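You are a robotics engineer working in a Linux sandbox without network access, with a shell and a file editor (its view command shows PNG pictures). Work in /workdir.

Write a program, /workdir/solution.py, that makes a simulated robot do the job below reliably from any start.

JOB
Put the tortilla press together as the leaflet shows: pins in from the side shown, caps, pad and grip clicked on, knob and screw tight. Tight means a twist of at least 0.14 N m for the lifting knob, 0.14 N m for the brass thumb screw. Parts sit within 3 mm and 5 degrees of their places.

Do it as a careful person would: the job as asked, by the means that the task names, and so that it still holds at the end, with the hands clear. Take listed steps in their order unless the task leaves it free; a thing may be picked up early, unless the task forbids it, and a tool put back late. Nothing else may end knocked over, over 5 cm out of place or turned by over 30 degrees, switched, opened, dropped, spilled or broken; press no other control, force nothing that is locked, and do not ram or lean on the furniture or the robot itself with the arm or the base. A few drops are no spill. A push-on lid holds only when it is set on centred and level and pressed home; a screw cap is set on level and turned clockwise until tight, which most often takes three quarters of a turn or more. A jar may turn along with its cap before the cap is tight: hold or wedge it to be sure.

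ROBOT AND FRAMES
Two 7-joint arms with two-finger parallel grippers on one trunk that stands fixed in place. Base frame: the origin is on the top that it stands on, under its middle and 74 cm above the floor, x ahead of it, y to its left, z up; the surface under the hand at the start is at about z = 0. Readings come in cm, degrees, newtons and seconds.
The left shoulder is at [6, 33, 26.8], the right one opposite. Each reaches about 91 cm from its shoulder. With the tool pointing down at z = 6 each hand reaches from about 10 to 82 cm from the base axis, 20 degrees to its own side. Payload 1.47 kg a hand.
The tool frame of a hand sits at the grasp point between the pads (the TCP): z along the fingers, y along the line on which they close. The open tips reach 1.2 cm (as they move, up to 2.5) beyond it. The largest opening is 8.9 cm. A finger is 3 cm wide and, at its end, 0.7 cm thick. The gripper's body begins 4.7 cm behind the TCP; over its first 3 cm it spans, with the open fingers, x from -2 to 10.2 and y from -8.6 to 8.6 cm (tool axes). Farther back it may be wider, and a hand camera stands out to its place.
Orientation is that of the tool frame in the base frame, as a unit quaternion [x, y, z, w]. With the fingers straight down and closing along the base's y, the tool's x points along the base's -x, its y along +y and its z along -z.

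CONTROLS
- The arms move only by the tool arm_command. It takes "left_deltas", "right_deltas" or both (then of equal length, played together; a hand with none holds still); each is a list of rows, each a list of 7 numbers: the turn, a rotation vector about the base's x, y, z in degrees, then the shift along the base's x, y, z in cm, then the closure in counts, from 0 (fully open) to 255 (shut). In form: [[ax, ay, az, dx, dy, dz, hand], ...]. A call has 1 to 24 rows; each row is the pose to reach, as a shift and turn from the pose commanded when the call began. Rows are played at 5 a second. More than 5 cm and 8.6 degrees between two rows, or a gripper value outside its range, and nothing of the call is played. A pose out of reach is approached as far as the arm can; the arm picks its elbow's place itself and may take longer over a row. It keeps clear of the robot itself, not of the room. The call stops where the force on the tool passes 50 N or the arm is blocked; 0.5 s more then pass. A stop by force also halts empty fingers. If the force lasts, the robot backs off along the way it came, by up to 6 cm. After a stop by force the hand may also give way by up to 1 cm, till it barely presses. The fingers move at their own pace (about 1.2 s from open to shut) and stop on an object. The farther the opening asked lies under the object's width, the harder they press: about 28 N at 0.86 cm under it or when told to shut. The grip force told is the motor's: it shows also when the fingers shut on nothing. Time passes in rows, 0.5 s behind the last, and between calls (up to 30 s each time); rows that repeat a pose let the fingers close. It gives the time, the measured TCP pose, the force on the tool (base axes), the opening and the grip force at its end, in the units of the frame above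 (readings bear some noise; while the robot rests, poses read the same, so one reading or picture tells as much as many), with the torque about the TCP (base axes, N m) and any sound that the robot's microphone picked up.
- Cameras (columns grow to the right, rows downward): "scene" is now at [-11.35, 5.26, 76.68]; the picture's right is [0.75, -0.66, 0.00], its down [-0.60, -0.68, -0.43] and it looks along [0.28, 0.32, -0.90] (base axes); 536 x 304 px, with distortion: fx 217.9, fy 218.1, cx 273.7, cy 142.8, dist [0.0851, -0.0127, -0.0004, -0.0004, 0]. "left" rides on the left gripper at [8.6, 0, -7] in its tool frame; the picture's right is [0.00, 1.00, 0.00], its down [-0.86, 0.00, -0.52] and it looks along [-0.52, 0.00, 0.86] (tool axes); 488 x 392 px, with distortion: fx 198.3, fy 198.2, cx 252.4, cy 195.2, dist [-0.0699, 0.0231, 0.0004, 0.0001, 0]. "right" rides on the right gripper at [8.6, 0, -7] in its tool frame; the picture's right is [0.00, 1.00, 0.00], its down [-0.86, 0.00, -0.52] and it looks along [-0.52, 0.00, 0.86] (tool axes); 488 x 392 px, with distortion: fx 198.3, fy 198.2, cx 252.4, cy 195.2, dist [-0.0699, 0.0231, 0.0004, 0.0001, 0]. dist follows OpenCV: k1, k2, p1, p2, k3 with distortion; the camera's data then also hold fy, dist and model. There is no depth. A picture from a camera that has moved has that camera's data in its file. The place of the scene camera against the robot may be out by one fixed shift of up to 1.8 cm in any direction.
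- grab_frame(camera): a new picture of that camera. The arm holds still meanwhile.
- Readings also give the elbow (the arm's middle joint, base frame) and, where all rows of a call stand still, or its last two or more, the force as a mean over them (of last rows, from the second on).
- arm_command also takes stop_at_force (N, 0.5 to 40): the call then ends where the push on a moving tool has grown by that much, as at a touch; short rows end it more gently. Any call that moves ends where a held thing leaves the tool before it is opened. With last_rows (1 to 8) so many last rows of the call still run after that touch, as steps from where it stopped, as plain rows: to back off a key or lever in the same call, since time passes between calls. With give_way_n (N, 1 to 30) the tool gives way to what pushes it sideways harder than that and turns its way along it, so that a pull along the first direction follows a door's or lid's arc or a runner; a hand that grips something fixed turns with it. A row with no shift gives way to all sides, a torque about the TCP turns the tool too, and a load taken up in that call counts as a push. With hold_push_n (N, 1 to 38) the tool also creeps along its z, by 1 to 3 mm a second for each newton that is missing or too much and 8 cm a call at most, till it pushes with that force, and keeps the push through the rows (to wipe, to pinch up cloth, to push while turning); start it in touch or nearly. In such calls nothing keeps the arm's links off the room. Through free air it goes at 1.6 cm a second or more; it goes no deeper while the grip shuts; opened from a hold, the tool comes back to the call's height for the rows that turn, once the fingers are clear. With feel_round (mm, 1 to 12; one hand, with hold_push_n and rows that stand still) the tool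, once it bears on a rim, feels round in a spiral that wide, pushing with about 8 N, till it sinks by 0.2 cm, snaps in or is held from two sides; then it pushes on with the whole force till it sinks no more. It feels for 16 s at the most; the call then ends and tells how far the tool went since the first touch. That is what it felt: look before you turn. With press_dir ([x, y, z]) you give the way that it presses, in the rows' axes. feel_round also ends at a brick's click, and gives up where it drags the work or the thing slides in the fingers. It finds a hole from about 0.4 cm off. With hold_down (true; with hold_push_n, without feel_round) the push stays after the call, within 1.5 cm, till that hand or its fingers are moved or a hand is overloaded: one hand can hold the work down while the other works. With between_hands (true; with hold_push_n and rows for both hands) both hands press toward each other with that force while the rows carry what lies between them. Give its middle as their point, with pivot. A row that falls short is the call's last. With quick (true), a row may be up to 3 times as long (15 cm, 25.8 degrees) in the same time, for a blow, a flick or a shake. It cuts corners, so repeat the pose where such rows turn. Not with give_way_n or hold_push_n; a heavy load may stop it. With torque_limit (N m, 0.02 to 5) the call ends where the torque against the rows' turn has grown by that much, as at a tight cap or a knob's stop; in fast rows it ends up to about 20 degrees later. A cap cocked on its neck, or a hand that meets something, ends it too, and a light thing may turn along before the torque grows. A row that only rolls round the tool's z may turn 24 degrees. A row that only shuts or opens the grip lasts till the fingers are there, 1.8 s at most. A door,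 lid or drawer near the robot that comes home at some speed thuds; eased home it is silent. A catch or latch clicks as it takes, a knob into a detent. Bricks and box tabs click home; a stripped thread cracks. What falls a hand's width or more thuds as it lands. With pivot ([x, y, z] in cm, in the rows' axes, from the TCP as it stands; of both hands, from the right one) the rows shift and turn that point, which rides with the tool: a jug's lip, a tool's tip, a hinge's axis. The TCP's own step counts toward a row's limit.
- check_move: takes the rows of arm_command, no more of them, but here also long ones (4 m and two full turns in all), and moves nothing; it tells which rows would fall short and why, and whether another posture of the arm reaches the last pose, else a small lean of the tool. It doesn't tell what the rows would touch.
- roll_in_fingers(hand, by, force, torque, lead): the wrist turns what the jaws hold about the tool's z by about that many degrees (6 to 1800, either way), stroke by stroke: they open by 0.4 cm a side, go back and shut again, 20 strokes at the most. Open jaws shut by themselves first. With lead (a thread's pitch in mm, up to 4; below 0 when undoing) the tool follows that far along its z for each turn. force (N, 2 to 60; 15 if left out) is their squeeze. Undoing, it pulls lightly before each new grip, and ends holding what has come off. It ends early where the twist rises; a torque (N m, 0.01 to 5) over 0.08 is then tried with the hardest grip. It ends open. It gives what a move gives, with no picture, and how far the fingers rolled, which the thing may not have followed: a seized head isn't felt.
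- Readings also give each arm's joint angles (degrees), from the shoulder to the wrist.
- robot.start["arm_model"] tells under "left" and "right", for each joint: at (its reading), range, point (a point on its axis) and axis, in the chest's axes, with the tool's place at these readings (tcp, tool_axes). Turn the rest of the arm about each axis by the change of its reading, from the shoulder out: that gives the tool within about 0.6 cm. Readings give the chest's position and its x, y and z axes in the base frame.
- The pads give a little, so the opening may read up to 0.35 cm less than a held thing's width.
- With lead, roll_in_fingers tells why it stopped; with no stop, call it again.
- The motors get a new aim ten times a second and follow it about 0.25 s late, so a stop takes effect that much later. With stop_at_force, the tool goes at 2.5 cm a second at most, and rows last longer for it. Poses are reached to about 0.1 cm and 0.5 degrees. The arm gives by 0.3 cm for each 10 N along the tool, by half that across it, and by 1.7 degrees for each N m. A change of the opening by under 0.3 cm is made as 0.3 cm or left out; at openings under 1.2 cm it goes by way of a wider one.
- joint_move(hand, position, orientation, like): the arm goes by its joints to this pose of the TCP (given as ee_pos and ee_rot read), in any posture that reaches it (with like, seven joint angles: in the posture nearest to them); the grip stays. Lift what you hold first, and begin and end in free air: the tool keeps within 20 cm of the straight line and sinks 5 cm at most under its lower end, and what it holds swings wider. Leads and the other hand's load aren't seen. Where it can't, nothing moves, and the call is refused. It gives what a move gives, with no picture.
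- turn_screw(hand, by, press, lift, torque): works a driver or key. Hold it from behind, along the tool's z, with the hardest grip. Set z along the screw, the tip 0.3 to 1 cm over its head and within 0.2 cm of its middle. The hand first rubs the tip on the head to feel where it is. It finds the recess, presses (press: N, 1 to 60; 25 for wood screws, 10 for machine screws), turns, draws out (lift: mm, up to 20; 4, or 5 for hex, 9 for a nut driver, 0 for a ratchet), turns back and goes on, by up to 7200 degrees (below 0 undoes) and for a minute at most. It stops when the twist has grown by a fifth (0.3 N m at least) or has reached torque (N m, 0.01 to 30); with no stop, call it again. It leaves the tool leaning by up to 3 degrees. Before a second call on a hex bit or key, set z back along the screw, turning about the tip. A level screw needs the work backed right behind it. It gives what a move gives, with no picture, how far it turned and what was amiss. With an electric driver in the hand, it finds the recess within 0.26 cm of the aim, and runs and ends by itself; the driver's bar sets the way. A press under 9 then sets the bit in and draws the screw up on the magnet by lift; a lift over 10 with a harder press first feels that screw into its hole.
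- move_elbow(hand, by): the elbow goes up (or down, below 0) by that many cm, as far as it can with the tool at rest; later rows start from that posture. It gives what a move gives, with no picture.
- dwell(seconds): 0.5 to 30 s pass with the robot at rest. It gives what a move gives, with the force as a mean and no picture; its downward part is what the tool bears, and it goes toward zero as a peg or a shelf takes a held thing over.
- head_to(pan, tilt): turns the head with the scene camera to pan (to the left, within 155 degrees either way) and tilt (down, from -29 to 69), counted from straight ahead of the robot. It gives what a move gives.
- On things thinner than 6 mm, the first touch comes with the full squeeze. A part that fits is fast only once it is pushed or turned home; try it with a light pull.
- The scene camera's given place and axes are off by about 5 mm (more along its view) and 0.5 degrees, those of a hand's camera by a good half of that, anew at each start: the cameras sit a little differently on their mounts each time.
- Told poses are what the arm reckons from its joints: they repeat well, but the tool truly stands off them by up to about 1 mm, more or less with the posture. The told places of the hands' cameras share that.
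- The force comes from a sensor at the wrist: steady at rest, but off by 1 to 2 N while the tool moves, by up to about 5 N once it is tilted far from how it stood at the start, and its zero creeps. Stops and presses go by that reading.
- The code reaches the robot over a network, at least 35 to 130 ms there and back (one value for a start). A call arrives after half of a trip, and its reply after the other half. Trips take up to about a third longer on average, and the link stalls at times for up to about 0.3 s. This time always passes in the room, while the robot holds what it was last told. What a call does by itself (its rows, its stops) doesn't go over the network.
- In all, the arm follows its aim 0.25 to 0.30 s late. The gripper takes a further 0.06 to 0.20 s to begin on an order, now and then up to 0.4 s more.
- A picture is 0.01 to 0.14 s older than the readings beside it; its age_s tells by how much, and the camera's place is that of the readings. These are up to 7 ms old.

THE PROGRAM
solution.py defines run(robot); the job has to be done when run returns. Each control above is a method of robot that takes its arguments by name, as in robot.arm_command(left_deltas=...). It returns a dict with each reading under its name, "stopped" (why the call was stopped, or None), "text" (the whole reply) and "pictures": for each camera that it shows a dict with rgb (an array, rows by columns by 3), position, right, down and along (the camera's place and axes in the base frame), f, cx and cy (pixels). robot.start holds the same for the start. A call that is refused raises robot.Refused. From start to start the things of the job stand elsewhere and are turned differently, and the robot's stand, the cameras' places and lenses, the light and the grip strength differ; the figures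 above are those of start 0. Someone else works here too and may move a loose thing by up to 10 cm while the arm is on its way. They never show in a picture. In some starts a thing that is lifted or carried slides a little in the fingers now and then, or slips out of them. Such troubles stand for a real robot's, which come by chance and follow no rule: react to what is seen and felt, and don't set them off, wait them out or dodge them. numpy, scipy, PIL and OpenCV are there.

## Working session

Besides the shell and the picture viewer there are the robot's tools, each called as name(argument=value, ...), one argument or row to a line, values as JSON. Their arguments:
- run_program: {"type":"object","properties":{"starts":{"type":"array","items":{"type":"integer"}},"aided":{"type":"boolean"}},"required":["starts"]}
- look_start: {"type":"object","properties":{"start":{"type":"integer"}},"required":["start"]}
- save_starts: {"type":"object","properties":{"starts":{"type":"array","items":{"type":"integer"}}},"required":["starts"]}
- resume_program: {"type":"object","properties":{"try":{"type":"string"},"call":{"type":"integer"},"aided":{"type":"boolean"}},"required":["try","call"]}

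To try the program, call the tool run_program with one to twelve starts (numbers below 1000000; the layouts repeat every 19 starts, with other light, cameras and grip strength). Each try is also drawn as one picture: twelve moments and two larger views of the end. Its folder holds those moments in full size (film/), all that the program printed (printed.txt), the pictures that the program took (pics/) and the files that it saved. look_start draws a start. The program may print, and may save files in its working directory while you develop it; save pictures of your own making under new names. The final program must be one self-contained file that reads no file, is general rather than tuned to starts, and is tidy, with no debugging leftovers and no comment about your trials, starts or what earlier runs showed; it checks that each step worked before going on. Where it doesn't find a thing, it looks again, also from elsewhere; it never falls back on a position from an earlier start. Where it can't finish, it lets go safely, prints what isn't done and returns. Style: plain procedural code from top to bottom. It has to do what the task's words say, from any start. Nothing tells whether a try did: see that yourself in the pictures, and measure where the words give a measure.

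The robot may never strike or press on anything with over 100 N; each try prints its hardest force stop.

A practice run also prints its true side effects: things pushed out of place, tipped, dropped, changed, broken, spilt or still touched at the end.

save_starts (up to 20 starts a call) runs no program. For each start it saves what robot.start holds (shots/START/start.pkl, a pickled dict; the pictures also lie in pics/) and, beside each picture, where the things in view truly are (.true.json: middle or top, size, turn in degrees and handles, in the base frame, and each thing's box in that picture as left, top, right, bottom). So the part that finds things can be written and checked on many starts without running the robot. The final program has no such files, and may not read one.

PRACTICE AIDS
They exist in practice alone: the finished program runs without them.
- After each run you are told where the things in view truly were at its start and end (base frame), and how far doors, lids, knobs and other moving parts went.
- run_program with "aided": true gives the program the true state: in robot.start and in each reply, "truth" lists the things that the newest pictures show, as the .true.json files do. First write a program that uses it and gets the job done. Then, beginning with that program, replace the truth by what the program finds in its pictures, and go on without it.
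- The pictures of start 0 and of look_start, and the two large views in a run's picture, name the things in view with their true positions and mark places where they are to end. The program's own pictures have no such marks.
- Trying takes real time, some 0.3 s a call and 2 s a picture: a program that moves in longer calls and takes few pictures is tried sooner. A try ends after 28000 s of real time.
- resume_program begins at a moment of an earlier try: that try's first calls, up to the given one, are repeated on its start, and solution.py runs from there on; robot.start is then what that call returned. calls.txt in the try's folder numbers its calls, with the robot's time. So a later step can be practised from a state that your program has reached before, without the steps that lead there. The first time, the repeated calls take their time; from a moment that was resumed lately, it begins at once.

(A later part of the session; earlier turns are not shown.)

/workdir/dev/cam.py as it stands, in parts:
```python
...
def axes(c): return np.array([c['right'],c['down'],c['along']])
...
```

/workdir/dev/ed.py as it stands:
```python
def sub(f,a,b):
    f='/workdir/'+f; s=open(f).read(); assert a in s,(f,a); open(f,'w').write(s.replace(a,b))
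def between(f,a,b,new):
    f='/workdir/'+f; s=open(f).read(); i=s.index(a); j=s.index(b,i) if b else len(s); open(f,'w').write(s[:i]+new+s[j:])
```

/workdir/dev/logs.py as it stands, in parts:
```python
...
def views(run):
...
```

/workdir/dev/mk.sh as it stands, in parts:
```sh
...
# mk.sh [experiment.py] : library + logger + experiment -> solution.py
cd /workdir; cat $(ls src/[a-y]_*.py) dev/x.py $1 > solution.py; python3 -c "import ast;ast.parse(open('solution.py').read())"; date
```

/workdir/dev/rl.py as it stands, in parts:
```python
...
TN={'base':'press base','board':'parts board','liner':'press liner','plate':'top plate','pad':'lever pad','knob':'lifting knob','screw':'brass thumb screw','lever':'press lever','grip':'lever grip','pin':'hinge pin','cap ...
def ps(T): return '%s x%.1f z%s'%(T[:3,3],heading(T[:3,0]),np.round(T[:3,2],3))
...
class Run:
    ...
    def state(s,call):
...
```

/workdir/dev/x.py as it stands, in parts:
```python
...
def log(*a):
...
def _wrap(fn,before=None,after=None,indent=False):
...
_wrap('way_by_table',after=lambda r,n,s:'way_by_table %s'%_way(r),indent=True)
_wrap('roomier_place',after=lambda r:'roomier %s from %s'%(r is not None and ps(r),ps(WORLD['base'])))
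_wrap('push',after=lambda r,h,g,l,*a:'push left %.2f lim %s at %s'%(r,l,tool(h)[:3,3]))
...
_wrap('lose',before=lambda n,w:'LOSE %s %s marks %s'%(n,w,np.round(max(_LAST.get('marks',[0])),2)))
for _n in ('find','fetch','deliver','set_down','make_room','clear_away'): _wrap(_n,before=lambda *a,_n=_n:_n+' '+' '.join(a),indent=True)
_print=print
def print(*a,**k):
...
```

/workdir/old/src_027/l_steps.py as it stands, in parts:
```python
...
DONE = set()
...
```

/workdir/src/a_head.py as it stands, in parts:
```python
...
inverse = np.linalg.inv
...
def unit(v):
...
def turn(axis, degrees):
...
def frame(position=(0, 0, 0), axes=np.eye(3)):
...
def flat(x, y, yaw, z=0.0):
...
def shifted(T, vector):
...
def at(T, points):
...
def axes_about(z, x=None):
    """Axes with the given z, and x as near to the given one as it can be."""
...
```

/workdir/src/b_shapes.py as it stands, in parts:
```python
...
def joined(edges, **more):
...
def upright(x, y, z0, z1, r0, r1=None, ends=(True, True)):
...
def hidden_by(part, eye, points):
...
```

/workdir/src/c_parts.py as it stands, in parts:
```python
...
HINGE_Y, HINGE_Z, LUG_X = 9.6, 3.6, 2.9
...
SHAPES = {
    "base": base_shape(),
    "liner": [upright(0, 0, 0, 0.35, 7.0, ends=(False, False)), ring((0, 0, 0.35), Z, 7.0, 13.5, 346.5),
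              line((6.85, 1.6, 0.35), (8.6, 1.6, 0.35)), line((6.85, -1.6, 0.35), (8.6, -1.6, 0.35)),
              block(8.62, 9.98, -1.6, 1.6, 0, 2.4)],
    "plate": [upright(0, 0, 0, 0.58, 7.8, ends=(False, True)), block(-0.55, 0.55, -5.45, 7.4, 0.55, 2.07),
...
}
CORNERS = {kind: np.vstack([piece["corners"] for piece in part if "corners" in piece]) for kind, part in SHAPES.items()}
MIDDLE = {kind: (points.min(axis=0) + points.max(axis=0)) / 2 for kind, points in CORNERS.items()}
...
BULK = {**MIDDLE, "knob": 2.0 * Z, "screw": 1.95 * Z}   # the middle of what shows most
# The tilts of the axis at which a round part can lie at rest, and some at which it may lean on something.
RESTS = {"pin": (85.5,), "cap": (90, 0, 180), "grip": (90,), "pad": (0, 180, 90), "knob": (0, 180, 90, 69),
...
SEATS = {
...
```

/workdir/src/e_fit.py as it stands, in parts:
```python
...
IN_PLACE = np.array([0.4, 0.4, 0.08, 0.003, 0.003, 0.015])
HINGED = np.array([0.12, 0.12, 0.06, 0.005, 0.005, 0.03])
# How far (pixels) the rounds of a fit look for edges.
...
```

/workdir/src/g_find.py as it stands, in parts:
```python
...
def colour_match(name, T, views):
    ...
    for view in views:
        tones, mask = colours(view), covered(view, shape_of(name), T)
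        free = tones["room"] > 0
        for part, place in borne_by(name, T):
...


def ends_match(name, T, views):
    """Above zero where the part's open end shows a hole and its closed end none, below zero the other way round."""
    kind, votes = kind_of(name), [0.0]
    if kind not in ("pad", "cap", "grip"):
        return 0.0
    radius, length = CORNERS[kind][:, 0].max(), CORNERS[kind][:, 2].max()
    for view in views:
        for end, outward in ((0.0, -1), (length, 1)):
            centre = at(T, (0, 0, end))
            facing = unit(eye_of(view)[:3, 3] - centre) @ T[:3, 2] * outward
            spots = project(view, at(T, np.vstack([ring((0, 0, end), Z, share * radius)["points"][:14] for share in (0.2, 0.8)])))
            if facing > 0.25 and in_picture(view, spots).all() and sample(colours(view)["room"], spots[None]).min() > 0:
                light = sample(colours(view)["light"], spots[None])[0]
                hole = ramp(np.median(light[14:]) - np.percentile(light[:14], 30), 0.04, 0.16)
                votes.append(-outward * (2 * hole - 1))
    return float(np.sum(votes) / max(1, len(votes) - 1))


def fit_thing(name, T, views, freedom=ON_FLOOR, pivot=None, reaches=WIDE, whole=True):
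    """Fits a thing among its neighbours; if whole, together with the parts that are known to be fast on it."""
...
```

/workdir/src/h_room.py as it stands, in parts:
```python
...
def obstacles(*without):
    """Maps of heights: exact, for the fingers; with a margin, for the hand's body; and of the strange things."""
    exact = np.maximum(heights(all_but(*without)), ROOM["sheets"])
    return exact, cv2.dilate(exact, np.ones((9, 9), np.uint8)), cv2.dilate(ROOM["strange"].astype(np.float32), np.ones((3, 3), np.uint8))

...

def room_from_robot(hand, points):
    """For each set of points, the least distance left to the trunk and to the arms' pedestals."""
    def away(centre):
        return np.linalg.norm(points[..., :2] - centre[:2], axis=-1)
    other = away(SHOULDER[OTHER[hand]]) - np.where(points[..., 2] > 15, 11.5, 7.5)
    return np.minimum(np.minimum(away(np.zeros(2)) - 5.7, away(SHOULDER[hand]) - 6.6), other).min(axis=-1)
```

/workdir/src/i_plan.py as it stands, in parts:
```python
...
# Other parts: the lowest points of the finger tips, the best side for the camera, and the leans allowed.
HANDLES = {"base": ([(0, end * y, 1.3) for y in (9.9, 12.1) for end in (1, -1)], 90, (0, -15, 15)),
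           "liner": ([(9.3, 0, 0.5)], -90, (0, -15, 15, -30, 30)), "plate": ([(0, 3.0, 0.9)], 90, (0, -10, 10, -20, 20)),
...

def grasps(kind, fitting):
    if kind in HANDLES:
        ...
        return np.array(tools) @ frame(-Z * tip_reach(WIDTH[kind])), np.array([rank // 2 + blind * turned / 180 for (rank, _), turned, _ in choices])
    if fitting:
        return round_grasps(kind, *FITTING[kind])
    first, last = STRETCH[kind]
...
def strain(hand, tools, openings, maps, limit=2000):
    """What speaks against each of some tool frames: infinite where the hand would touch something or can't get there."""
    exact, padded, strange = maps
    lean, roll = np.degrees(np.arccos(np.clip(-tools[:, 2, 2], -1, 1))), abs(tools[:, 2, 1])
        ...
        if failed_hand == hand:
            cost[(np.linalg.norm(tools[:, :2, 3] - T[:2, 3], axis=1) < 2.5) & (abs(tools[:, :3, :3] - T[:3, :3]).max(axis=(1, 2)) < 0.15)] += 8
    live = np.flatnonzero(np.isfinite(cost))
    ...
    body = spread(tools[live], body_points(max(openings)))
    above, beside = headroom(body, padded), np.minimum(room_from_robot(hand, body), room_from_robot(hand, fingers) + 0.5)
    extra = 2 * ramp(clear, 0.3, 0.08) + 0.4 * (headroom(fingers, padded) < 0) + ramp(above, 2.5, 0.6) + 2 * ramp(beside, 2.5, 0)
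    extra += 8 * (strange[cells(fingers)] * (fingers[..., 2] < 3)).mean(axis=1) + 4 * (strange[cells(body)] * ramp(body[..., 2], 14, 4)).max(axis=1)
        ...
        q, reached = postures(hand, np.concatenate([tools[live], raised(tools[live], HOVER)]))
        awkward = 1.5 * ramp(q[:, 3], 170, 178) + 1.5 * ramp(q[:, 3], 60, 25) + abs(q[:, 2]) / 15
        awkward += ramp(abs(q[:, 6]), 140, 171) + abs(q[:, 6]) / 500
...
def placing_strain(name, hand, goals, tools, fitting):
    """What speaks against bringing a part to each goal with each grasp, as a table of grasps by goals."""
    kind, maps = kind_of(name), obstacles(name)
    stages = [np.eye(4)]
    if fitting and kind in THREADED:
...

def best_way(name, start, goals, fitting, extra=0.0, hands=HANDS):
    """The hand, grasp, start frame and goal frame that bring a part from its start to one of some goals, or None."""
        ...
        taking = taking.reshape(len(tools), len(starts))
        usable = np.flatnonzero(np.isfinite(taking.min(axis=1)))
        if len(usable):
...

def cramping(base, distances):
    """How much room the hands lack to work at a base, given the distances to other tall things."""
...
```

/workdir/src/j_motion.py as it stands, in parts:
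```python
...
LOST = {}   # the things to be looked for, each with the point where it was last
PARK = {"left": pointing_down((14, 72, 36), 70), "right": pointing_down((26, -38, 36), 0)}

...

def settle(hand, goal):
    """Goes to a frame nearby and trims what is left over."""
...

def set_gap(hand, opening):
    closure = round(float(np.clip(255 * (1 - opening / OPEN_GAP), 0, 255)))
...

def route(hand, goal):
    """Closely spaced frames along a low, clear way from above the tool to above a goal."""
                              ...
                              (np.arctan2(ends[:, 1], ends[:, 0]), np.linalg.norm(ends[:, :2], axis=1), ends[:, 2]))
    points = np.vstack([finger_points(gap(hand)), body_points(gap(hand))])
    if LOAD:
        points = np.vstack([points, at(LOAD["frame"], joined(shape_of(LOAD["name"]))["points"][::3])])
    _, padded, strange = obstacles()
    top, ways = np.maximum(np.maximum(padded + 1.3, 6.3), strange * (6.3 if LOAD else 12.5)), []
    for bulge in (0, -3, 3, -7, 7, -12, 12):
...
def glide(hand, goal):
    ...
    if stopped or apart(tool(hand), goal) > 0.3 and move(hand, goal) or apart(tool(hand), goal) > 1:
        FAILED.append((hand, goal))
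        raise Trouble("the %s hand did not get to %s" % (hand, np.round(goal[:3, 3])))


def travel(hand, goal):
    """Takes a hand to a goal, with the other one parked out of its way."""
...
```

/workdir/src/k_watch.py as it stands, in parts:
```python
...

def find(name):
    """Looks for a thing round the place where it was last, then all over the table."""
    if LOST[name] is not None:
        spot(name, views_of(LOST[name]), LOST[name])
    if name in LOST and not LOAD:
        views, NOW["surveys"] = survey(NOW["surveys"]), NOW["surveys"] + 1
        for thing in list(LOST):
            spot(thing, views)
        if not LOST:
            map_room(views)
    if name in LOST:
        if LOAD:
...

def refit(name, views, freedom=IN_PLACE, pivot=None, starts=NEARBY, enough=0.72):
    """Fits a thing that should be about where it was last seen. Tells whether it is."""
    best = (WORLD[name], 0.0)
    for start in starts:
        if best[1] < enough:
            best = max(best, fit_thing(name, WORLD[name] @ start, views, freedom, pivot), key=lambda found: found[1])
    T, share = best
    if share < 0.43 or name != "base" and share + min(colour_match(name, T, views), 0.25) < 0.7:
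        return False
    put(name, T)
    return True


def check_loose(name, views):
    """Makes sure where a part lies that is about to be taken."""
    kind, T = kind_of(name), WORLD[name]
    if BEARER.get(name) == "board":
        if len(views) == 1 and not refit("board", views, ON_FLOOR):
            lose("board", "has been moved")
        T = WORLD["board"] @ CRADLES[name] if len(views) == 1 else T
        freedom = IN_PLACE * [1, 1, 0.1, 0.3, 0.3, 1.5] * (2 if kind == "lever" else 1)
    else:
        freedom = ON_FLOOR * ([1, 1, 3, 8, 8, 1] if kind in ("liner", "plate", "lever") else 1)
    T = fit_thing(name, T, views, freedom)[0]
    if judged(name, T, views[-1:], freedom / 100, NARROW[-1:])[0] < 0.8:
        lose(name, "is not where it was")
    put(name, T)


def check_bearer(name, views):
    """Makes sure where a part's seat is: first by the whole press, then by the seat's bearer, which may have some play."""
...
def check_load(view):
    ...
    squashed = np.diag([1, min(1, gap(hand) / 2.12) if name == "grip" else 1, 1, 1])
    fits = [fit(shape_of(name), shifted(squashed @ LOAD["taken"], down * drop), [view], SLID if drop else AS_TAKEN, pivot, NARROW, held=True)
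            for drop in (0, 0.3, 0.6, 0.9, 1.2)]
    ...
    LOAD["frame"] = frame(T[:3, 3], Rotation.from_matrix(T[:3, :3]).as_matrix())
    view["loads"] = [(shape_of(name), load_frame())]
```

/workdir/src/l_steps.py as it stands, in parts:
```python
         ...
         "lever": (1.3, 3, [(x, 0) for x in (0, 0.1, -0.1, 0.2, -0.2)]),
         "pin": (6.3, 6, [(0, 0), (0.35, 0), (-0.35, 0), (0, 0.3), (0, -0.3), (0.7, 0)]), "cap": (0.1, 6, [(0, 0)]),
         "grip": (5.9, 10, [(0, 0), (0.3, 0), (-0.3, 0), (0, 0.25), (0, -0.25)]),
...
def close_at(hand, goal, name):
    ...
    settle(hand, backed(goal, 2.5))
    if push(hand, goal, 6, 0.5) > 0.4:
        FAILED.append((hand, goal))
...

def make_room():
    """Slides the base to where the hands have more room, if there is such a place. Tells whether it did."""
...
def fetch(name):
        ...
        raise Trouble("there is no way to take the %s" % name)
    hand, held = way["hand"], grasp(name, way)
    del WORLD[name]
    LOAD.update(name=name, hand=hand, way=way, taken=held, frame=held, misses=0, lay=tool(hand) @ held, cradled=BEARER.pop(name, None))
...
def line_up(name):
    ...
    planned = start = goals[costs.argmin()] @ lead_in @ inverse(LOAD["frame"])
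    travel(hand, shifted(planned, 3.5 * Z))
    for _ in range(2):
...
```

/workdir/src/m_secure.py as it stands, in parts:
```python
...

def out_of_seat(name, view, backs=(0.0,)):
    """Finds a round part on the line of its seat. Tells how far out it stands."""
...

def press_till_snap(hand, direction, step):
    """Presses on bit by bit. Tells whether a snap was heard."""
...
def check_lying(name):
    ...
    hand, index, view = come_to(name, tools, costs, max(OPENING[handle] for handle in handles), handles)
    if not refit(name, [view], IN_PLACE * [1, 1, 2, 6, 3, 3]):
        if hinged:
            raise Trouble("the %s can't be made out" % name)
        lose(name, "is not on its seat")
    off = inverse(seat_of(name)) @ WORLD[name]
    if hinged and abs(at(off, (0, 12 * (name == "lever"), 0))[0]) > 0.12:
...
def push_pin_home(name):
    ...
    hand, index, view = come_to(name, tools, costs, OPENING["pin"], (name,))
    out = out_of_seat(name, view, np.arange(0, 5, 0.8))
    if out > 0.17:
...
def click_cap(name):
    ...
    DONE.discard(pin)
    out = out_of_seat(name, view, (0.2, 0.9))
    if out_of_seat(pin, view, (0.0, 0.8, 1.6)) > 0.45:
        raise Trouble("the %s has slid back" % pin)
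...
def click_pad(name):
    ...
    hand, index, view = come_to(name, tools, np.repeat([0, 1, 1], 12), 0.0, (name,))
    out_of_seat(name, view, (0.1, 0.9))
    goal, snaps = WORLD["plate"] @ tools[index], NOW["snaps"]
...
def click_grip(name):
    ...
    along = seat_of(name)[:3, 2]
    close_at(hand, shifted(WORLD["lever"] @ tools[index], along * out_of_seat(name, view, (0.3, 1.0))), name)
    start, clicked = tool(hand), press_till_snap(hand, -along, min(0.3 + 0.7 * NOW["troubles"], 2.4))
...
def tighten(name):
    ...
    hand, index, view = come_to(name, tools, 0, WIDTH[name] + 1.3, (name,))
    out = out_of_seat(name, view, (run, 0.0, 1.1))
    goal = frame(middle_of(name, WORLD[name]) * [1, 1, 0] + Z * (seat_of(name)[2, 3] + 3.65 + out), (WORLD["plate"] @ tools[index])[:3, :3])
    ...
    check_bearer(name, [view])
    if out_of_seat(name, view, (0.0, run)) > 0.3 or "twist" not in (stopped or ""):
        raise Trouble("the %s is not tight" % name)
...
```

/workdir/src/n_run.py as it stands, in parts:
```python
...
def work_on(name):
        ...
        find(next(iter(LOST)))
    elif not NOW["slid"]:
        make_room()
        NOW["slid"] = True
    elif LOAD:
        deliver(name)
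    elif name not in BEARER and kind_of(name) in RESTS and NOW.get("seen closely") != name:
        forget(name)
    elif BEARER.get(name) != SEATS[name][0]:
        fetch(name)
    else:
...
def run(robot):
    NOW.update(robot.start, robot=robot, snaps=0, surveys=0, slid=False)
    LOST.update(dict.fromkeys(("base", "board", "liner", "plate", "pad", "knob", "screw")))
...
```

```bash
cd /workdir; cat runs/035_start10/chk.txt | cut -c1-300
```

```text
[100.8  21.7 -27.5 115.4  14.2  46.  -27.3] every row is in reach
None clock: 980.9|left_ee_pos: [14.05, 72.07, 35.98]|left_ee_rot: [0.819, 0.574, -0.001, 0.002]|left_force: [0.3, -0.5, 0.3]|left_moment: [0.08, 0.02, -0.0 [100.8  21.7 -27.6 115.5  14.1  46.  -27.3] [5.5, -17.69, 52.32] [19.43 17.15  9.25]
[100.8  21.7 -27.6 115.5  14.1  46.  -27.3] every row is in reach
right 20 [ 68.7   4.1  -5.9 117.    0.3  59.   42.5]
 24 o1 13 o1 11 o1  9 o1  6 o1  4 o1  1
 20 o1 10 o1  8 o1  6 o1  4 o1  2  ok  
 16 o1  2 o1  2 o1  1  ok    ok    ok  
 12  ok    ok    ok    ok    ok    ok  
  8  ok    ok    ok    ok    ok    ok  
  4  ok    ok    ok    ok    ok    ok  
  0 b2  5  ok    ok    ok    ok    ok  
 -4 b2  4  ok    ok    ok    ok    ok  
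right -90 [ 69.3   4.   -6.5 117.    0.6  58.9 152.7]
 24 o1 13 o1 11 o1  9 o1  6 o1  4 o1  1
 20 o1 10 o1  8 o1  6 o1  4 o1  1  ok  
 16 o1  2 o1  1  ok    ok    ok    ok  
 12  ok    ok    ok    ok    ok    ok  
  8  ok    ok    ok    ok    ok    ok  
  4 b2  4  ok    ok    ok    ok    ok  
  0 b2  9 b2  2  ok    ok    ok    ok  
 -4 b2  4  ok    ok    ok    ok    ok  
left -20 [ 36.1 -21.   14.8 141.9   6.   58.6  27. ]
  4 b2  4  ok    ok    ok    ok    ok  
  0 b2  5  ok    ok    ok    ok    ok  
 -4 b2  0  ok    ok    ok    ok    ok  
 -8  ok    ok    ok    ok    ok    ok  
-12  ok    ok    ok    ok    ok    ok  
-16  ok    ok    ok    ok    ok    ok  
```

```bash
cd /workdir; rm -rf old/src_032; cp -r src old/src_032; cat > /tmp/p.py <<'E'
exec(open('/workdir/dev/ed.py').read())
sub('src/c_parts.py','''CORNERS = {kind''','''PLAIN = {**SHAPES, "pin": SHAPES["pin"][2:]}   # what shows plainly: a pin's shaft mirrors the table
CORNERS = {kind''')
sub('src/g_find.py','covered(view, shape_of(name), T)\n        free','covered(view, PLAIN[kind_of(name)], T)\n        free')
between('src/g_find.py','def ends_match','def fit_thing','''def ends_match(name, T, views):
    """Above zero where the part's open end shows a hole and its closed end none, below zero the other way round."""
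    kind, votes = kind_of(name), []
    for view, outward in itertools.product(views, (-1, 1)) if kind in FACE else ():
        eye, centre = eye_of(view)[:3, 3], at(T, Z * CORNERS[kind][:, 2].max() * (outward > 0))
        facing, (up, across, axis) = unit(eye - centre) @ T[:3, 2] * outward, axes_about(T[:3, 2], eye - centre).T
        spots = np.array([centre + up * rise + across * side for rise in (-0.12, 0, 0.12) for side in (-FACE[kind], FACE[kind], -0.1, 0.1)])
        uv, in_hand = project(view, spots), inverse(view["tool"])
        if facing > 0.2 and in_picture(view, uv).all() and not hidden_by(view["hand"][0], at(in_hand, eye), at(in_hand, spots)).any():
            light = sample(colours(view)["light"], uv[None]).reshape(3, 4)
            hole = ramp((light[:, :2].min(axis=1) - light[:, 2:].mean(axis=1)).max(), 0.12, 0.35)
            votes.append(-outward * (hole - (1 - hole) * ramp(facing, 0.2, 0.8)))
    return float(np.clip(np.sum(votes), -1, 1))


''')
sub('src/g_find.py',', (up, across, axis) =',', (up, across, _) =')
sub('src/c_parts.py','''# The tilts of the axis''','''FACE = {"cap": 0.6, "pad": 0.8, "grip": 0.92}   # the radius at which an end face shows round the hole
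# The tilts of the axis''')
sub('src/k_watch.py','''fit(shape_of(name), shifted(squashed''','''fit(PLAIN[kind_of(name)], shifted(squashed''')
E
python3 /tmp/p.py; cat > dev/t_load2.py <<'E'
exec(open('/workdir/dev/rl.py').read())
kinds=sys.argv[1].split(',')
_fit=fit; SH=[]
def fit(*a,**k):
    r=_fit(*a,**k); SH.append(r[1]); return r
rows=[]
for r in sorted(glob.glob('/workdir/runs/032_*')+glob.glob('/workdir/runs/027_*')+glob.glob('/workdir/runs/03[6-9]_*')+glob.glob('/workdir/runs/0[4-9]?_*')):
    if not os.path.exists(r+'/log.pkl'): continue
    R=Run(os.path.basename(r))
    if not R.mount: continue
    for c in sorted(R.views):
        st=R.views[c]['state']; L=st['LOAD']
        if not L or kind_of(L['name']) not in kinds or 'taken' not in L: continue
        n=L['name']; k=kind_of(n); T=R.views[c]['tool']@L['taken']
        ts=[t for t in st['NOW'].get('truth') or [] if t['name']==TN[k] and np.linalg.norm(middle_of(n,T)-t['centre'])<2.5]
        if not ts: continue
        v=R.view(c); NOW['troubles']=0; SH.clear()
        try: check_load(v); msg=''
        except Trouble as e: msg=str(e)
        e=np.linalg.norm(middle_of(n,load_frame())-ts[0]['centre']); et=np.linalg.norm(middle_of(n,T)-ts[0]['centre'])
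        em=ends_match(n,load_frame(),[v]); rows.append((k,SH[0],max(SH[1:5])-SH[0],e,et,em))
        if msg or e>.28 or et>.28 or em<0: print(r[14:],c,n,np.array(SH),'err %.2f taken %.2f ends %.2f'%(e,et,em),ts[0].get('tilt'),msg)
for k in kinds:
    a=np.array([x[1:] for x in rows if x[0]==k and x[4]<.28]); print(k,len(a),'s0',np.percentile(a[:,0],[0,5,50]),'gain',np.percentile(a[:,1],[50,95,100]),'ends',np.percentile(a[:,4],[0,5,50]))
E
python3 dev/t_load2.py pin,cap,grip,pad
```

```text
027_start1 318 back cap [0.68 0.77 0.61 0.31 0.27] err 0.17 taken 0.15 ends -0.56 90 
027_start1 320 back cap [0.76 0.68 0.55 0.45 0.46] err 0.15 taken 0.15 ends -0.56 90 
027_start11 116 back pin [0.46 0.59 0.38 0.48 0.39] err 0.65 taken 0.04 ends 0.00 87 the back pin has turned in the fingers
027_start4 398 grip [0.25 0.35 0.38 0.37 0.31] err 2.16 taken 2.16 ends 1.00 53 the grip has turned in the fingers
027_start4 400 grip [0.3  0.36 0.41 0.4  0.3 ] err 2.28 taken 2.20 ends 1.00 36 the grip has turned in the fingers
027_start4 403 grip [0.27 0.34 0.34 0.35 0.26] err 2.26 taken 2.25 ends 1.00 49 the grip has turned in the fingers
027_start4 479 grip [0.22 0.22 0.2  0.13 0.12] err 1.51 taken 1.51 ends 1.00 116 the grip has turned in the fingers
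027_start4 481 grip [0.2  0.26 0.33 0.25 0.24] err 1.55 taken 1.51 ends 1.00 116 the grip has turned in the fingers
027_start5 401 front pin [0.88 0.89 0.5  0.45 0.32] err 0.35 taken 0.35 ends 0.00 99 
027_start5 661 grip [0.7  0.61 0.59 0.61 0.42] err 0.31 taken 0.31 ends 0.92 89 
027_start9 102 back pin [0.75 0.91 0.87 0.43 0.36] err 0.39 taken 0.40 ends 0.00 84 
027_start9 105 back pin [0.76 0.91 0.43 0.46 0.25] err 0.37 taken 0.38 ends 0.00 94 
027_start9 107 back pin [0.78 0.89 0.48 0.41 0.41] err 0.39 taken 0.38 ends 0.00 95 
032_start10 398 front cap [0.58 0.86 0.77 0.61 0.37] err 0.16 taken 0.31 ends 1.00 86 
032_start10 400 front cap [0.54 0.87 0.82 0.61 0.44] err 0.25 taken 0.29 ends 1.00 86 
032_start17 120 back pin [0.46 0.68 0.55 0.48 0.43] err 0.08 taken 0.08 ends 0.00 89 the back pin has turned in the fingers
032_start18 169 back cap [0.62 0.55 0.48 0.28 0.28] err 0.09 taken 0.07 ends -0.57 90 
032_start18 171 back cap [0.63 0.54 0.46 0.49 0.35] err 0.14 taken 0.13 ends -0.57 90 
032_start8 151 back pin [0.46 0.61 0.52 0.48 0.48] err 0.07 taken 0.04 ends 0.00 89 the back pin has turned in the fingers
pin 94 s0 [0.45 0.5  0.73] gain [0.04 0.25 0.29] ends [0. 0. 0.]
cap 79 s0 [0.62 0.63 0.75] gain [-0.14  0.05  0.14] ends [-0.57  0.05  1.  ]
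grip 57 s0 [0.6  0.62 0.81] gain [-0.06  0.03  0.1 ] ends [0. 1. 1.]
pad 34 s0 [0.53 0.56 0.73] gain [0.01 0.06 0.07] ends [0.5  0.7  0.84]
```

```bash
cd /workdir; cat > /tmp/p.py <<'E'
exec(open('/workdir/dev/ed.py').read())
sub('src/k_watch.py','''fit(PLAIN[kind_of(name)], shifted(squashed''','''fit(shape_of(name), shifted(squashed''')
sub('src/c_parts.py','''PLAIN = {**SHAPES, "pin": SHAPES["pin"][2:]}   # what shows plainly: a pin's shaft mirrors the table''','''PLAIN = {**SHAPES, "pin": [upright(0, 0, 7.3, 9.1, 0.62)]}   # what shows its own colour: the rest of a pin mirrors the table''')
# --- room
between('src/h_room.py','def room_from_robot',None,'''def room_from_robot(hand, points):
    """For each set of points, the least distance left to the trunk and to the arms' pedestals."""
    def away(centre):
        return np.linalg.norm(points[..., :2] - centre[:2], axis=-1)
    height = points[..., 2]
    pedestal = np.where((height > 3.3) & (height < 9), 7.3, 6.2)
    own, other = (away(SHOULDER[arm] + 1.2 * X) for arm in (hand, OTHER[hand]))
    return np.min([away(np.zeros(2)) - 5.2, own - pedestal, other - np.where(height > 15, 11.0, pedestal)], axis=0).min(axis=-1)


''')
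sub('src/h_room.py','''    """Maps of heights: exact, for the fingers; with a margin, for the hand's body; and of the strange things."""
    exact = np.maximum(heights(all_but(*without)), ROOM["sheets"])
    return exact, cv2.dilate(exact, np.ones((9, 9), np.uint8)), cv2.dilate(ROOM["strange"].astype(np.float32), np.ones((3, 3), np.uint8))''',
'''    """Maps of heights: exact, with a narrow margin and with a wide one; and a map of the strange things."""
    exact = np.maximum(heights(all_but(*without)), ROOM["sheets"])
    return exact, grown(exact, 1), grown(exact, 5), grown(ROOM["strange"].astype(np.float32), 1)''')
sub('src/j_motion.py','_, padded, strange = obstacles()','_, _, padded, strange = obstacles()')
sub('src/j_motion.py','pointing_down((14, 72, 36), 70)','pointing_down((22, 80, 38), 70)')
sub('src/i_plan.py','exact, padded, strange = maps','exact, narrow, padded, strange = maps')
sub('src/i_plan.py','''            cost[(np.linalg.norm(tools[:, :2, 3] - T[:2, 3], axis=1) < 2.5) & (abs(tools[:, :3, :3] - T[:3, :3]).max(axis=(1, 2)) < 0.15)] += 8''',
'''            near = ramp(np.linalg.norm(tools[:, :2, 3] - T[:2, 3], axis=1), 6, 2)
            cost += near * (1.5 + 7 * ramp(abs(tools[:, :3, :3] - T[:3, :3]).max(axis=(1, 2)), 0.6, 0.1))''')
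sub('src/i_plan.py','room_from_robot(hand, fingers) + 0.5)','room_from_robot(hand, fingers))')
sub('src/i_plan.py','''    extra = 2 * ramp(clear, 0.3, 0.08) + 0.4 * (headroom(fingers, padded) < 0) + ramp(above, 2.5, 0.6) + 2 * ramp(beside, 2.5, 0)''',
'''    extra = 2 * ramp(clear, 0.3, 0.08) + 1.2 * (headroom(fingers, narrow) < 0) + 0.4 * (headroom(fingers, padded) < 0)
    extra += ramp(above, 2.5, 0.6) + 2 * ramp(beside, 2.5, 0)''')
sub('src/i_plan.py','1.5 * ramp(q[:, 3], 60, 25)','5 * ramp(q[:, 3], 70, 30)')
E
python3 /tmp/p.py; cat > /tmp/t.py <<'E'
exec(open('/workdir/dev/rl.py').read())
for p in ((14,72,36),(22,80,38),(30,72,38),(20,86,38)):
    q=postures('left',pointing_down(p,70)[None])[0]; print(p,q.round(),chain('left',q)[1][0,3])
for T in (pointing_down((24.48,36.75,10.37),0.7,12),pointing_down((24.5,30.7,9.2),89),pointing_down((24.48,36.75,17),0.7,12)):
    print(postures('right',T[None]))
R=Run('032_start17'); R.state(164); FAILED.clear()
t=time.time(); w=way_by_table('pad',WORLD['pad']); print(w and (w['hand'],w['cost'],ps(w['start']@w['grasp'])),time.time()-t)
E
python3 /tmp/t.py; ls runs/032_start17/film | head -30
```

```text
(14, 72, 36) [[-78. -15.   0. 111.   0.  84.  -8.]] [ 5.47 30.41 56.45]
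(22, 80, 38) [[-71.   5.   0.  86.  -0.  89.  -1.]] [ 8.47 40.26 55.56]
(30, 72, 38) [[-58.  -3.  -0.  95.  -0.  88.  12.]] [ 7.92 36.12 56.34]
(20, 86, 38) [[-75.  16.  -0.  71.   0.  93.  -5.]] [ 9.41 45.91 53.4 ]
(array([[70.74, 79.98,  6.67,  9.64,  4.5 , 93.8 , 71.8 ]]), array([False]))
(array([[ 73.81,  46.48,  -0.  ,  71.58,   0.  ,  61.94, -15.19]]), array([ True]))
(array([[ 70.85,  76.83,   9.74,   5.18,   1.56, 100.27,  73.3 ]]), array([False]))
('left', np.float64(13.048488943607301), '[15.33 29.24  3.08] x-20.0 z[-0.47  0.17 -0.87]') 2.6242427825927734
00_0s.png
01_25s.png
02_65s.png
03_88s.png
04_115s.png
05_147s.png
06_173s.png
07_218s.png
08_274s.png
09_348s.png
10_418s.png
11_516s.png
```

View /workdir/runs/032_start17/film/01_25s.png

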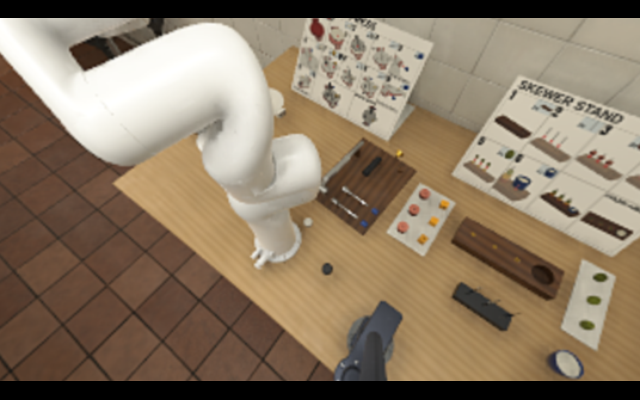

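```bash
cd /workdir; cat > /tmp/p.py <<'E'
exec(open('/workdir/dev/ed.py').read())
sub('src/j_motion.py','pointing_down((22, 80, 38), 70)','pointing_down((26, 77, 38), 70)')
# ---- plan
sub('src/i_plan.py','''[(0, end * y, 1.3) for y in (9.9, 12.1) for end in (1, -1)]''','''[(0, 9.9, 1.3), (0, -9.9, 1.3)]''')
between('src/i_plan.py','def grasps(kind','    if fitting:\n        return round_grasps','''def tip_at(point, yaw, lean, opening):
    """The tool frame in which the lowest edge of the finger tips is as high as a point, and their middle over it."""
    return pointing_down(point + Z * 1.5 * abs(np.sin(np.radians(lean))), yaw, lean) @ frame(-Z * tip_reach(opening))


def grasps(kind, fitting):
    if kind in HANDLES:
        points, yaw, leans = HANDLES[kind]
        choices, blind = list(itertools.product(points, (0, 180), leans)), 2.0 if fitting and kind != "liner" else 0.2
        return (np.array([tip_at(point, yaw + turned, lean, WIDTH[kind]) for point, turned, lean in choices]),
                np.array([blind * turned / 180 for _, turned, _ in choices]))
''')
sub('src/i_plan.py','kind, maps = kind_of(name), obstacles(name)\n','kind, maps = kind_of(name), obstacles(name, *family(name))\n')
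between('src/i_plan.py','def best_way','        usable = np.flatnonzero','''def taking_strain(name, hand, starts, tools):
    """What speaks against taking a part at each start with each grasp, as a table of grasps by starts."""
    openings = WIDTH[kind_of(name)], OPENING[kind_of(name)]
    return strain(hand, (starts[None] @ tools[:, None]).reshape(-1, 4, 4), openings, obstacles(name), 6000).reshape(len(tools), len(starts))


def best_way(name, start, goals, fitting, extra=0.0, hands=HANDS):
    """The hand, grasp, start frame and goal frame that bring a part from its start to one of some goals, or None."""
    starts, ways = spins(name, start), []
    tools, costs = grasps(kind_of(name), fitting)
    for hand in hands if len(goals) else ():
        taking = taking_strain(name, hand, starts, tools)
''')
between('src/i_plan.py','def cramping',None,'''def slidable(name, goals):
    """For each of some frames, whether a thing can be slid there over the bare table."""
    others = all_but(name, *family(name))
    taken = ~ROOM["bare"] | footprint(others, 1.0 if name == "base" else 0.5)
    if name == "base":
        taken |= footprint({other: T for other, T in others.items() if kind_of(other) in RESTS and other not in BEARER}, 3.0)
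    outline = np.vstack([at(inverse(WORLD[name]) @ WORLD[part], CORNERS[kind_of(part)][::2]) for part in [name] + family(name)])
    before, after = at(WORLD[name], outline), spread(goals, outline)
    return np.all([taken[cells(before + (after - before) * share)].sum(axis=1) <= taken[cells(before)].sum() * (1 - share)
                   for share in (0.5, 0.75, 1.0)], axis=0)


def cramping(bases):
    """For each of some frames of the base, how much room the hands lack for the work that is left."""
    points = [(0, 14, 0), (-5, -2.2, 0), (5, -2.2, 0)]
    for end, y in (("back", HINGE_Y), ("front", -HINGE_Y)):
        needs = ((-4.8,), (6.5, 8.0) * (end + " cap" not in DONE), (-12.4, -10.5, -8.5, -6.5) * (BEARER.get(end + " pin") != "base"))
        points += [(x, y, 0) for need in needs for x in need]
    points = spread(bases, np.array(points))
    tall = cv2.distanceTransform((heights(all_but("base", *family("base"))) < 2.5).astype(np.uint8), cv2.DIST_L2, 5) * CELL
    pedestal = np.min([np.linalg.norm((points - SHOULDER[hand])[..., :2], axis=-1) for hand in HANDS], axis=0)
    lacks = [19 - pedestal, 13 - np.linalg.norm(points, axis=-1), ROOM["sheets"][cells(points + 4 * X)] / 3, 3 * (3.8 - tall[cells(points[:, 1:])])]
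    return sum(np.maximum(lack.max(axis=1), 0) for lack in lacks)


def roomier_places(yaws, gain):
    """The best few frames that the base can be slid to for more room, with what speaks against each."""
    base, moves = WORLD["base"], np.array(list(itertools.product(range(-12, 13), range(-12, 13), yaws)))
    places = np.array([shifted(base, (dx, dy, 0)) @ flat(0, 0, yaw) for dx, dy, yaw in moves])
    costs = cramping(places) + 0.2 * np.hypot(*moves[:, :2].T) + 0.1 * abs(moves[:, :2] @ base[:2, 0]) + 0.05 * abs(moves[:, 2])
    usable = np.flatnonzero(slidable("base", places) & (costs < cramping(base[None])[0] - gain))
    best = usable[np.argsort(costs[usable])[:16]]
    return places[best], costs[best]


def handier_places(name):
    """Frames that a loose part can be slid to and then be taken from, with what speaks against each."""
    places = np.array([shifted(WORLD[name], turn(Z, way) @ X * 5.5) for way in range(0, 360, 20)])
    places, tools = places[slidable(name, places)], grasps(kind_of(name), False)[0][::1 if name in HANDLES else 5]
    return places, np.array([min(taking_strain(name, hand, spins(name, place), tools).min() for hand in HANDS) for place in places])


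def way_to_shove(name, places, costs):
    """The hand and the tool's frames at start and end with which the shut fingers shove a thing to one of some places, or None."""
    things, ways = [name] + family(name), []
    own, middle = heights({thing: WORLD[thing] for thing in things}), at(WORLD[name], MIDDLE[kind_of(name)] * (name not in ("liner", "plate")))
    stances = np.array([tip_at(np.r_[middle[:2], 1.4 if name == "base" else 0.15], yaw, lean, 0)
                        for yaw in range(0, 360, 30) for lean in (0, 15, 30, 45, -15, -30)])
    fingers, backs = spread(stances, finger_points(0)), np.arange(17, -1, -0.25)
    for place, cost in zip(places, costs):
        shift, starts = (place - WORLD[name])[:3, 3], stances.copy()
        touching = np.array([headroom(fingers - unit(shift) * back, own) < 0 for back in backs])
        starts[:, :3, 3] -= np.outer(backs[touching.argmax(axis=0)] + 1.0, unit(shift))
        ends = shifted(starts, shift + 0.8 * unit(shift))
        for hand in HANDS if np.isfinite(cost) else ():
            total = np.max([strain(hand, starts, (0,), obstacles())] +
                           [strain(hand, tools, (0,), obstacles(*things)) for tools in ((starts + ends) / 2, ends)], axis=0)
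            ways.append({"cost": cost + total.min(), "hand": hand, "start": starts[total.argmin()], "end": ends[total.argmin()]})
    return cheapest(ways)


''')
# ---- motion
between('src/j_motion.py','def settle','def set_gap','''def give_up(hand, goal):
    FAILED.append((hand, goal))
    raise Trouble("the %s hand did not get to %s" % (hand, np.round(goal[:3, 3])))


def settle(hand, goal):
    """Goes to a frame nearby and trims what is left over."""
    for _ in range(3):
        if apart(tool(hand), goal) < 0.08 or move(hand, goal, 1.5):
            break
    if apart(tool(hand), goal) > 0.4:
        give_up(hand, goal)


def push(hand, goal, limit, step=0.3):
    """Moves straight towards a frame till something pushes back. Tells how far short of it the tool ends."""
    left = np.inf
    for _ in range(4):
        stopped = move(hand, goal, step, stop_at_force=limit)
        before, left = left, np.linalg.norm(goal[:3, 3] - tool(hand)[:3, 3])
        if not stopped or left < 0.15 or before - left < 0.12:
            break
    if not stopped and left > 0.6:
        FAILED.append((hand, goal))
    return left


''')
sub('src/j_motion.py','''        FAILED.append((hand, goal))
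        raise Trouble("the %s hand did not get to %s" % (hand, np.round(goal[:3, 3])))


def travel''','''        give_up(hand, goal)


def travel''')
sub('src/j_motion.py','''    points = np.vstack([finger_points(gap(hand)), body_points(gap(hand))])
    if LOAD:
        points = np.vstack([points, at(LOAD["frame"], joined(shape_of(LOAD["name"]))["points"][::3])])
    _, _, padded, strange = obstacles()
''','''    points, (_, _, padded, strange) = hand_points(hand), obstacles()
''')
sub('src/j_motion.py','''def route(hand''','''def hand_points(hand):
    """Points all over a hand and what it holds, in the tool's axes."""
    held = [at(LOAD["frame"], joined(shape_of(LOAD["name"]))["points"][::3])] if LOAD else []
    return np.vstack([finger_points(gap(hand)), body_points(gap(hand)), *held])


def route(hand''')
# ---- watch
between('src/k_watch.py','def find(name)','    if name in LOST and not LOAD','''def find(name):
    """Looks for a thing on its seat if it was last about there, else round that place, then all over the table."""
    if LOST[name] is not None:
        views, bearer = views_of(LOST[name]), SEATS.get(name, (None,))[0]
        near = bearer in WORLD and np.linalg.norm(LOST[name] - middle_of(name, seat_of(name))) < LEAD_IN[kind_of(name)]
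        if near and NOW["troubles"] % 4 != 3 and on_seat(name, views):
            BEARER[name] = bearer
            del LOST[name]
        else:
            spot(name, views, LOST[name])
''')
between('src/k_watch.py','def refit','def check_loose','''def refit(name, views, freedom=IN_PLACE, pivot=None, starts=NEARBY, enough=0.72):
    """Fits a thing that should be about where it was last seen. Tells whether it is."""
    mark, share, T = 0.0, 0.0, None
    for start in starts:
        if share < enough:
            fitted, met = fit_thing(name, WORLD[name] @ start, views, freedom, pivot)
            colour = 0.2 if name == "base" else min(colour_match(name, fitted, views), 0.4)
            mark, share, T = max((mark, share, T), (met + colour, met, fitted), key=lambda found: found[0])
    found = share > 0.35 and mark > 0.76 - 0.02 * min(NOW["troubles"], 6)
    if found:
        put(name, T)
    return found


def on_seat(name, views):
    """Looks for a part on its seat or, if it is round, on the last of its way there. Tells whether it is there."""
    kind, before = kind_of(name), WORLD.get(name)
    put(name, seat_of(name))
    if kind in HANDLES:
        found = refit(name, views, IN_PLACE * [1, 1, 2, 6, 3, 3])
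    else:
        backs = [frame(Z * back) for back in np.arange(0, LEAD_IN[kind] - 0.55, 0.8 if LEAD_IN[kind] > 2 else 0.5)]
        found = refit(name, views, ON_AXIS, WORLD[name] @ frame(MIDDLE[kind]), backs, 1.0)
    if not found and before is None:
        del WORLD[name]
    return found


''')
sub('src/e_fit.py','HINGED = ','ON_AXIS = np.array([0.08, 0.08, 0.4, 0.02, 0.02, 0.001])\nHINGED = ')
sub('src/k_watch.py','''    view["loads"] = [(shape_of(name), load_frame())]''','''    view["loads"] = [(shape_of(name), load_frame())]
    if NOW["troubles"] < 8 and ends_match(name, load_frame(), [view]) < -0.25:
        LOAD["misses"] = np.inf
        raise Trouble("the %s is held the wrong way round" % name)


''')
# ---- steps
sub('src/l_steps.py','if push(hand, goal, 6, 0.5) > 0.4:','if push(hand, goal, 6, 0.5) > 0.27:')
sub('src/l_steps.py','[(0, 0), (0.35, 0), (-0.35, 0), (0, 0.3), (0, -0.3), (0.7, 0)]','[(0, 0), (0.35, 0), (-0.35, 0), (0.7, 0), (0, 0.3), (0, -0.3)]')
between('src/l_steps.py','def make_room','    hand, held = way["hand"], grasp(name, way)\n    del','''def shove(name, places, costs):
    """Shoves a thing over the table to one of some places with the shut fingers. Tells whether there was a way to."""
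    way = way_to_shove(name, places, costs)
    if way:
        hand, start, heavy = way["hand"], way["start"], name == "base"
        travel(hand, shifted(start, 8 * Z))
        set_gap(hand, 0)
        if push(hand, shifted(start, -0.4 * Z), 3, 0.25) > 0.7:
            move(hand, shifted(start, 8 * Z))
            give_up(hand, start)
        rise = Z * (tool(hand)[2, 3] + 0.12 - start[2, 3])
        move(hand, shifted(start, rise))
        if push(hand, shifted(way["end"], rise), 32 if heavy else 9) > 2.5:
            FAILED.append((hand, start))
        shift = tool(hand)[:3, 3] - start[:3, 3] - rise
        move(hand, shifted(tool(hand), -0.8 * unit(shift)))
        move(hand, backed(tool(hand), 4.0), 1.0)
        put(name, shifted(WORLD[name], shift - 0.8 * unit(shift)))
        forget(name)
    return bool(way)


def make_room(gain=1.5):
    """Slides the base to where the hands have more room, if there is such a place: by its lugs while it is light."""
    places, costs = roomier_places((0, -8, 8, -16, 16), gain)
    way = best_way("base", WORLD["base"], places, False, costs)
    if ("plate" in BEARER or not way) and shove("base", *roomier_places((0,), gain)) or not way:
        return
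    hand, held = way["hand"], grasp("base", way)
    goal = way["goal"] @ inverse(held)
    move(hand, shifted(goal, Z * (tool(hand)[2, 3] - goal[2, 3])), 0.5)
    set_gap(hand, OPENING["base"])
    put("base", tool(hand) @ held)
    move(hand, shifted(tool(hand), 6 * Z))
    forget("base")


def fetch(name):
    """Takes a part in a way that gets it to its seat, or at least nearer to that."""
    if not seat_is_open(name):
        make_room(0.0)
        raise Trouble("there is no room to fit the %s" % name)
    way = way_to_seat(name, WORLD[name])
    if not way or way["cost"] > 8:
        way = cheapest([way, way_by_table(name, WORLD[name])])
    if (not way or way["cost"] > 21) and name not in BEARER and shove(name, *handier_places(name)):
        return
    if not way:
        lose(name, "can't be taken")
''')
between('src/l_steps.py','''    travel(hand, shifted(planned, 3.5 * Z))''','''        check_bearer(name, views)''','''    if name == "plate":
        asides = np.array([shifted(planned, at(WORLD["base"], offset) - WORLD["base"][:3, 3]) for offset in ((8, 0, 4), (-8, 0, 4), (0, -7, 4))])
        points, maps = spread(asides, hand_points(hand)), obstacles()
        clear = np.minimum(headroom(points, maps[2]), room_from_robot(hand, points)) > 0.8
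        travel(hand, asides[(np.minimum(strain(hand, asides, (gap(hand),), maps), 50) + 100 * ~clear).argmin()])
        views.append(look(hand))
    travel(hand, shifted(planned, 3.5 * Z))
    for lowered in (False, True):
        if lowered and push(hand, start, 6, 0.5) > 0.5:
            move(hand, shifted(start, 3.5 * Z))
            raise Trouble("something is in the way of the %s" % name)
        views.append(look(hand))
        if not lowered:
            check_load(views[0])
''')
# ---- secure
between('src/m_secure.py','def out_of_seat','def press_till_snap','''def out_of_seat(name, view):
    """Finds a part at its seat. Tells how far out it stands along its z."""
    if not on_seat(name, [view]):
        FAILED.append((view["camera"], view["tool"]))
        lose(name, "is not on its seat")
    return at(inverse(seat_of(name)), middle_of(name, WORLD[name]))[2] - MIDDLE[kind_of(name)][2]


''')
sub('src/m_secure.py','''    if not refit(name, [view], IN_PLACE * [1, 1, 2, 6, 3, 3]):
        if hinged:
            raise Trouble("the %s can't be made out" % name)
        lose(name, "is not on its seat")
''','''    if not on_seat(name, [view]):
        FAILED.append((hand, view["tool"]))
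        if not hinged:
            forget(name)
        raise Trouble("the %s is not seen on its seat" % name)
''')
for a in (', np.arange(0, 5, 0.8))',', (0.2, 0.9))',', (0.0, 0.8, 1.6))',', (0.1, 0.9))',', (0.3, 1.0))',', (run, 0.0, 1.1))',', (0.0, run))'): sub('src/m_secure.py','view'+a,'view)')
sub('src/m_secure.py','        make_room()\n','        make_room(0.0)\n')
sub('src/n_run.py','''    elif not NOW["slid"]:
        make_room()
        NOW["slid"] = True
    elif LOAD:
        deliver(name)
''','''    elif LOAD:
        deliver(name)
    elif NOW.get("roomy for") != name and BEARER.get(name) != SEATS[name][0]:
        NOW["roomy for"] = name
        make_room(3.0 if "plate" in BEARER else 1.5)
''')
sub('src/n_run.py',', slid=False)',')')
sub('dev/x.py',"""_wrap('roomier_place',after=lambda r:'roomier %s from %s'%(r is not None and ps(r),ps(WORLD['base'])))""",
"""_wrap('roomier_places',after=lambda r,*a:'roomier %s from %s cramp %.1f'%(len(r[0]) and '%s %.1f'%(ps(r[0][0]),r[1][0]),ps(WORLD['base']),cramping(WORLD['base'][None])[0]))
_wrap('way_to_shove',after=lambda r,n,*a:'way_to_shove %s %s'%(n,r and '%s %.1f %s -> %s'%(r['hand'],r['cost'],ps(r['start']),r['end'][:3,3])))""")
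sub('dev/x.py',"_n+' '+' '.join(a)","_n+' '+' '.join(map(str,a))")
sub('dev/emb.py',"'slid',","'roomy for',")
E
python3 /tmp/p.py; dev/mk.sh; cat > dev/t_seat.py <<'E'
exec(open('/workdir/dev/rl.py').read())
import re
def marks(name,views):
    kind=kind_of(name); WORLD[name]=seat=seat_of(name); out=[]
    for back in np.arange(0, LEAD_IN[kind] - 0.55, 0.8 if LEAD_IN[kind] > 2 else 0.5):
        T,s=fit_thing(name,seat@frame(Z*back),views,ON_AXIS,seat@frame(MIDDLE[kind]))
        c=colour_match(name,T,views); out.append((s+min(c,.4),s,c,at(inverse(seat),middle_of(name,T))[2]-MIDDLE[kind][2]))
    return max(out)
res={}
for r in sorted(glob.glob('/workdir/runs/032_*')):
    R=Run(os.path.basename(r)); seen=set()
    for l in open(r+'/log.txt'):
        m=re.match(r'\s*(\d+) .*refit (\w+ pin|\w+ cap|pad|knob|screw|grip) (\w+) share',l)
        if not m or (m[1],m[2]) in seen: continue
        seen.add((m[1],m[2]))
        c=int(m[1]); n=m[2]; v=R.view(c); NOW['troubles']=0
        try: check_bearer(n,[v])
        except Trouble as e: print(r,c,e); continue
        seat=seat_of(n); k=kind_of(n)
        ts=[at(inverse(seat),t['centre'])-MIDDLE[k] for t in NOW['truth'] if t['name']==TN[k]]; ts=[t for t in ts if np.hypot(*t[:2])<.7]
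        x=marks(n,[v])
        if ts: res.setdefault((k,'there'),[]).append((*x[:3],x[3]-ts[0][2]))
        else: res.setdefault((k,'gone'),[]).append(x)
        for o in {'back pin':('back cap',),'back cap':('pad',),'pad':('knob','screw'),'knob':('screw',),'front pin':('front cap','grip')}.get(n,()):
            if BEARER.get(o)!=SEATS[o][0] and shows(v,middle_of(o,seat_of(o))): res.setdefault((kind_of(o),'gone'),[]).append(marks(o,[v]))
    for c in sorted(R.views):
        st=R.views[c]['state']
        if st['LOAD'].get('name') in ('pad',) and np.linalg.norm(R.views[c]['tool'][:2,3]-st['WORLD']['base'][:2,3])<3:
            v=R.view(c); res.setdefault(('pad','gone held'),[]).append(marks('pad',[v]))
for k in sorted(res):
    a=np.array(res[k]); print(k,len(a),*[n+str(np.percentile(a[:,i],[0,10,50,90,100])) for i,n in enumerate(('mark','share','col','out'))])
E
python3 dev/t_seat.py
```

```text
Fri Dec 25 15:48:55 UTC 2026
('cap', 'gone') 25 mark[0.09 0.16 0.35 0.4  0.49] share[0.09 0.16 0.33 0.4  0.49] col[0.   0.   0.   0.   0.17] out[-0.19 -0.18 -0.16  0.39  1.07]
('cap', 'there') 17 mark[1.14 1.22 1.31 1.36 1.37] share[0.74 0.82 0.91 0.96 0.97] col[0.66 0.73 0.87 0.92 0.95] out[-0.14 -0.11 -0.07  0.01  0.06]
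('grip', 'gone') 1 mark[0.48 0.48 0.48 0.48 0.48] share[0.48 0.48 0.48 0.48 0.48] col[0. 0. 0. 0. 0.] out[7.31 7.31 7.31 7.31 7.31]
('grip', 'there') 7 mark[1.21 1.22 1.27 1.36 1.37] share[0.81 0.82 0.87 0.96 0.97] col[0.67 0.68 0.74 0.78 0.79] out[-0.34 -0.3  -0.17  0.01  0.01]
('knob', 'gone') 9 mark[0.1  0.11 0.18 0.21 0.25] share[0.17 0.18 0.24 0.25 0.25] col[-0.08 -0.06 -0.05 -0.01  0.02] out[-0.43 -0.07  0.23  0.7   0.89]
('knob', 'there') 18 mark[1.13 1.16 1.21 1.27 1.28] share[0.73 0.76 0.81 0.87 0.88] col[0.49 0.7  0.81 0.85 0.86] out[-0.21 -0.18 -0.1  -0.02  0.01]
('pad', 'gone') 11 mark[0.47 0.51 0.55 0.76 0.99] share[0.3  0.3  0.45 0.7  0.76] col[-0.02  0.05  0.09  0.24  0.28] out[-1.05 -0.76 -0.07  1.02  1.02]
('pad', 'gone held') 18 mark[0.37 0.43 0.57 0.72 0.84] share[0.3  0.32 0.49 0.74 0.84] col[-0.19 -0.08  0.03  0.19  0.27] out[-0.06  0.06  0.23  1.48  1.52]
('pad', 'there') 9 mark[0.78 0.79 0.91 1.14 1.19] share[0.73 0.73 0.76 0.85 0.91] col[0.05 0.06 0.17 0.29 0.33] out[-0.09 -0.05  0.01  0.05  0.05]
('pin', 'there') 54 mark[0.83 0.93 1.17 1.36 1.4 ] share[0.43 0.53 0.77 0.96 1.  ] col[0.43 0.47 0.57 0.69 0.74] out[-0.19 -0.13 -0.03  0.25  0.37]
('screw', 'gone') 22 mark[0.21 0.23 0.27 0.49 0.6 ] share[0.21 0.23 0.27 0.49 0.6 ] col[-0.  0.  0.  0.  0.] out[-0.12  0.02  0.31  1.08  1.15]
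('screw', 'there') 18 mark[1.17 1.28 1.34 1.38 1.4 ] share[0.77 0.88 0.94 0.98 1.  ] col[0.84 0.87 0.93 0.94 0.96] out[-0.27 -0.21 -0.09  0.03  0.07]
```

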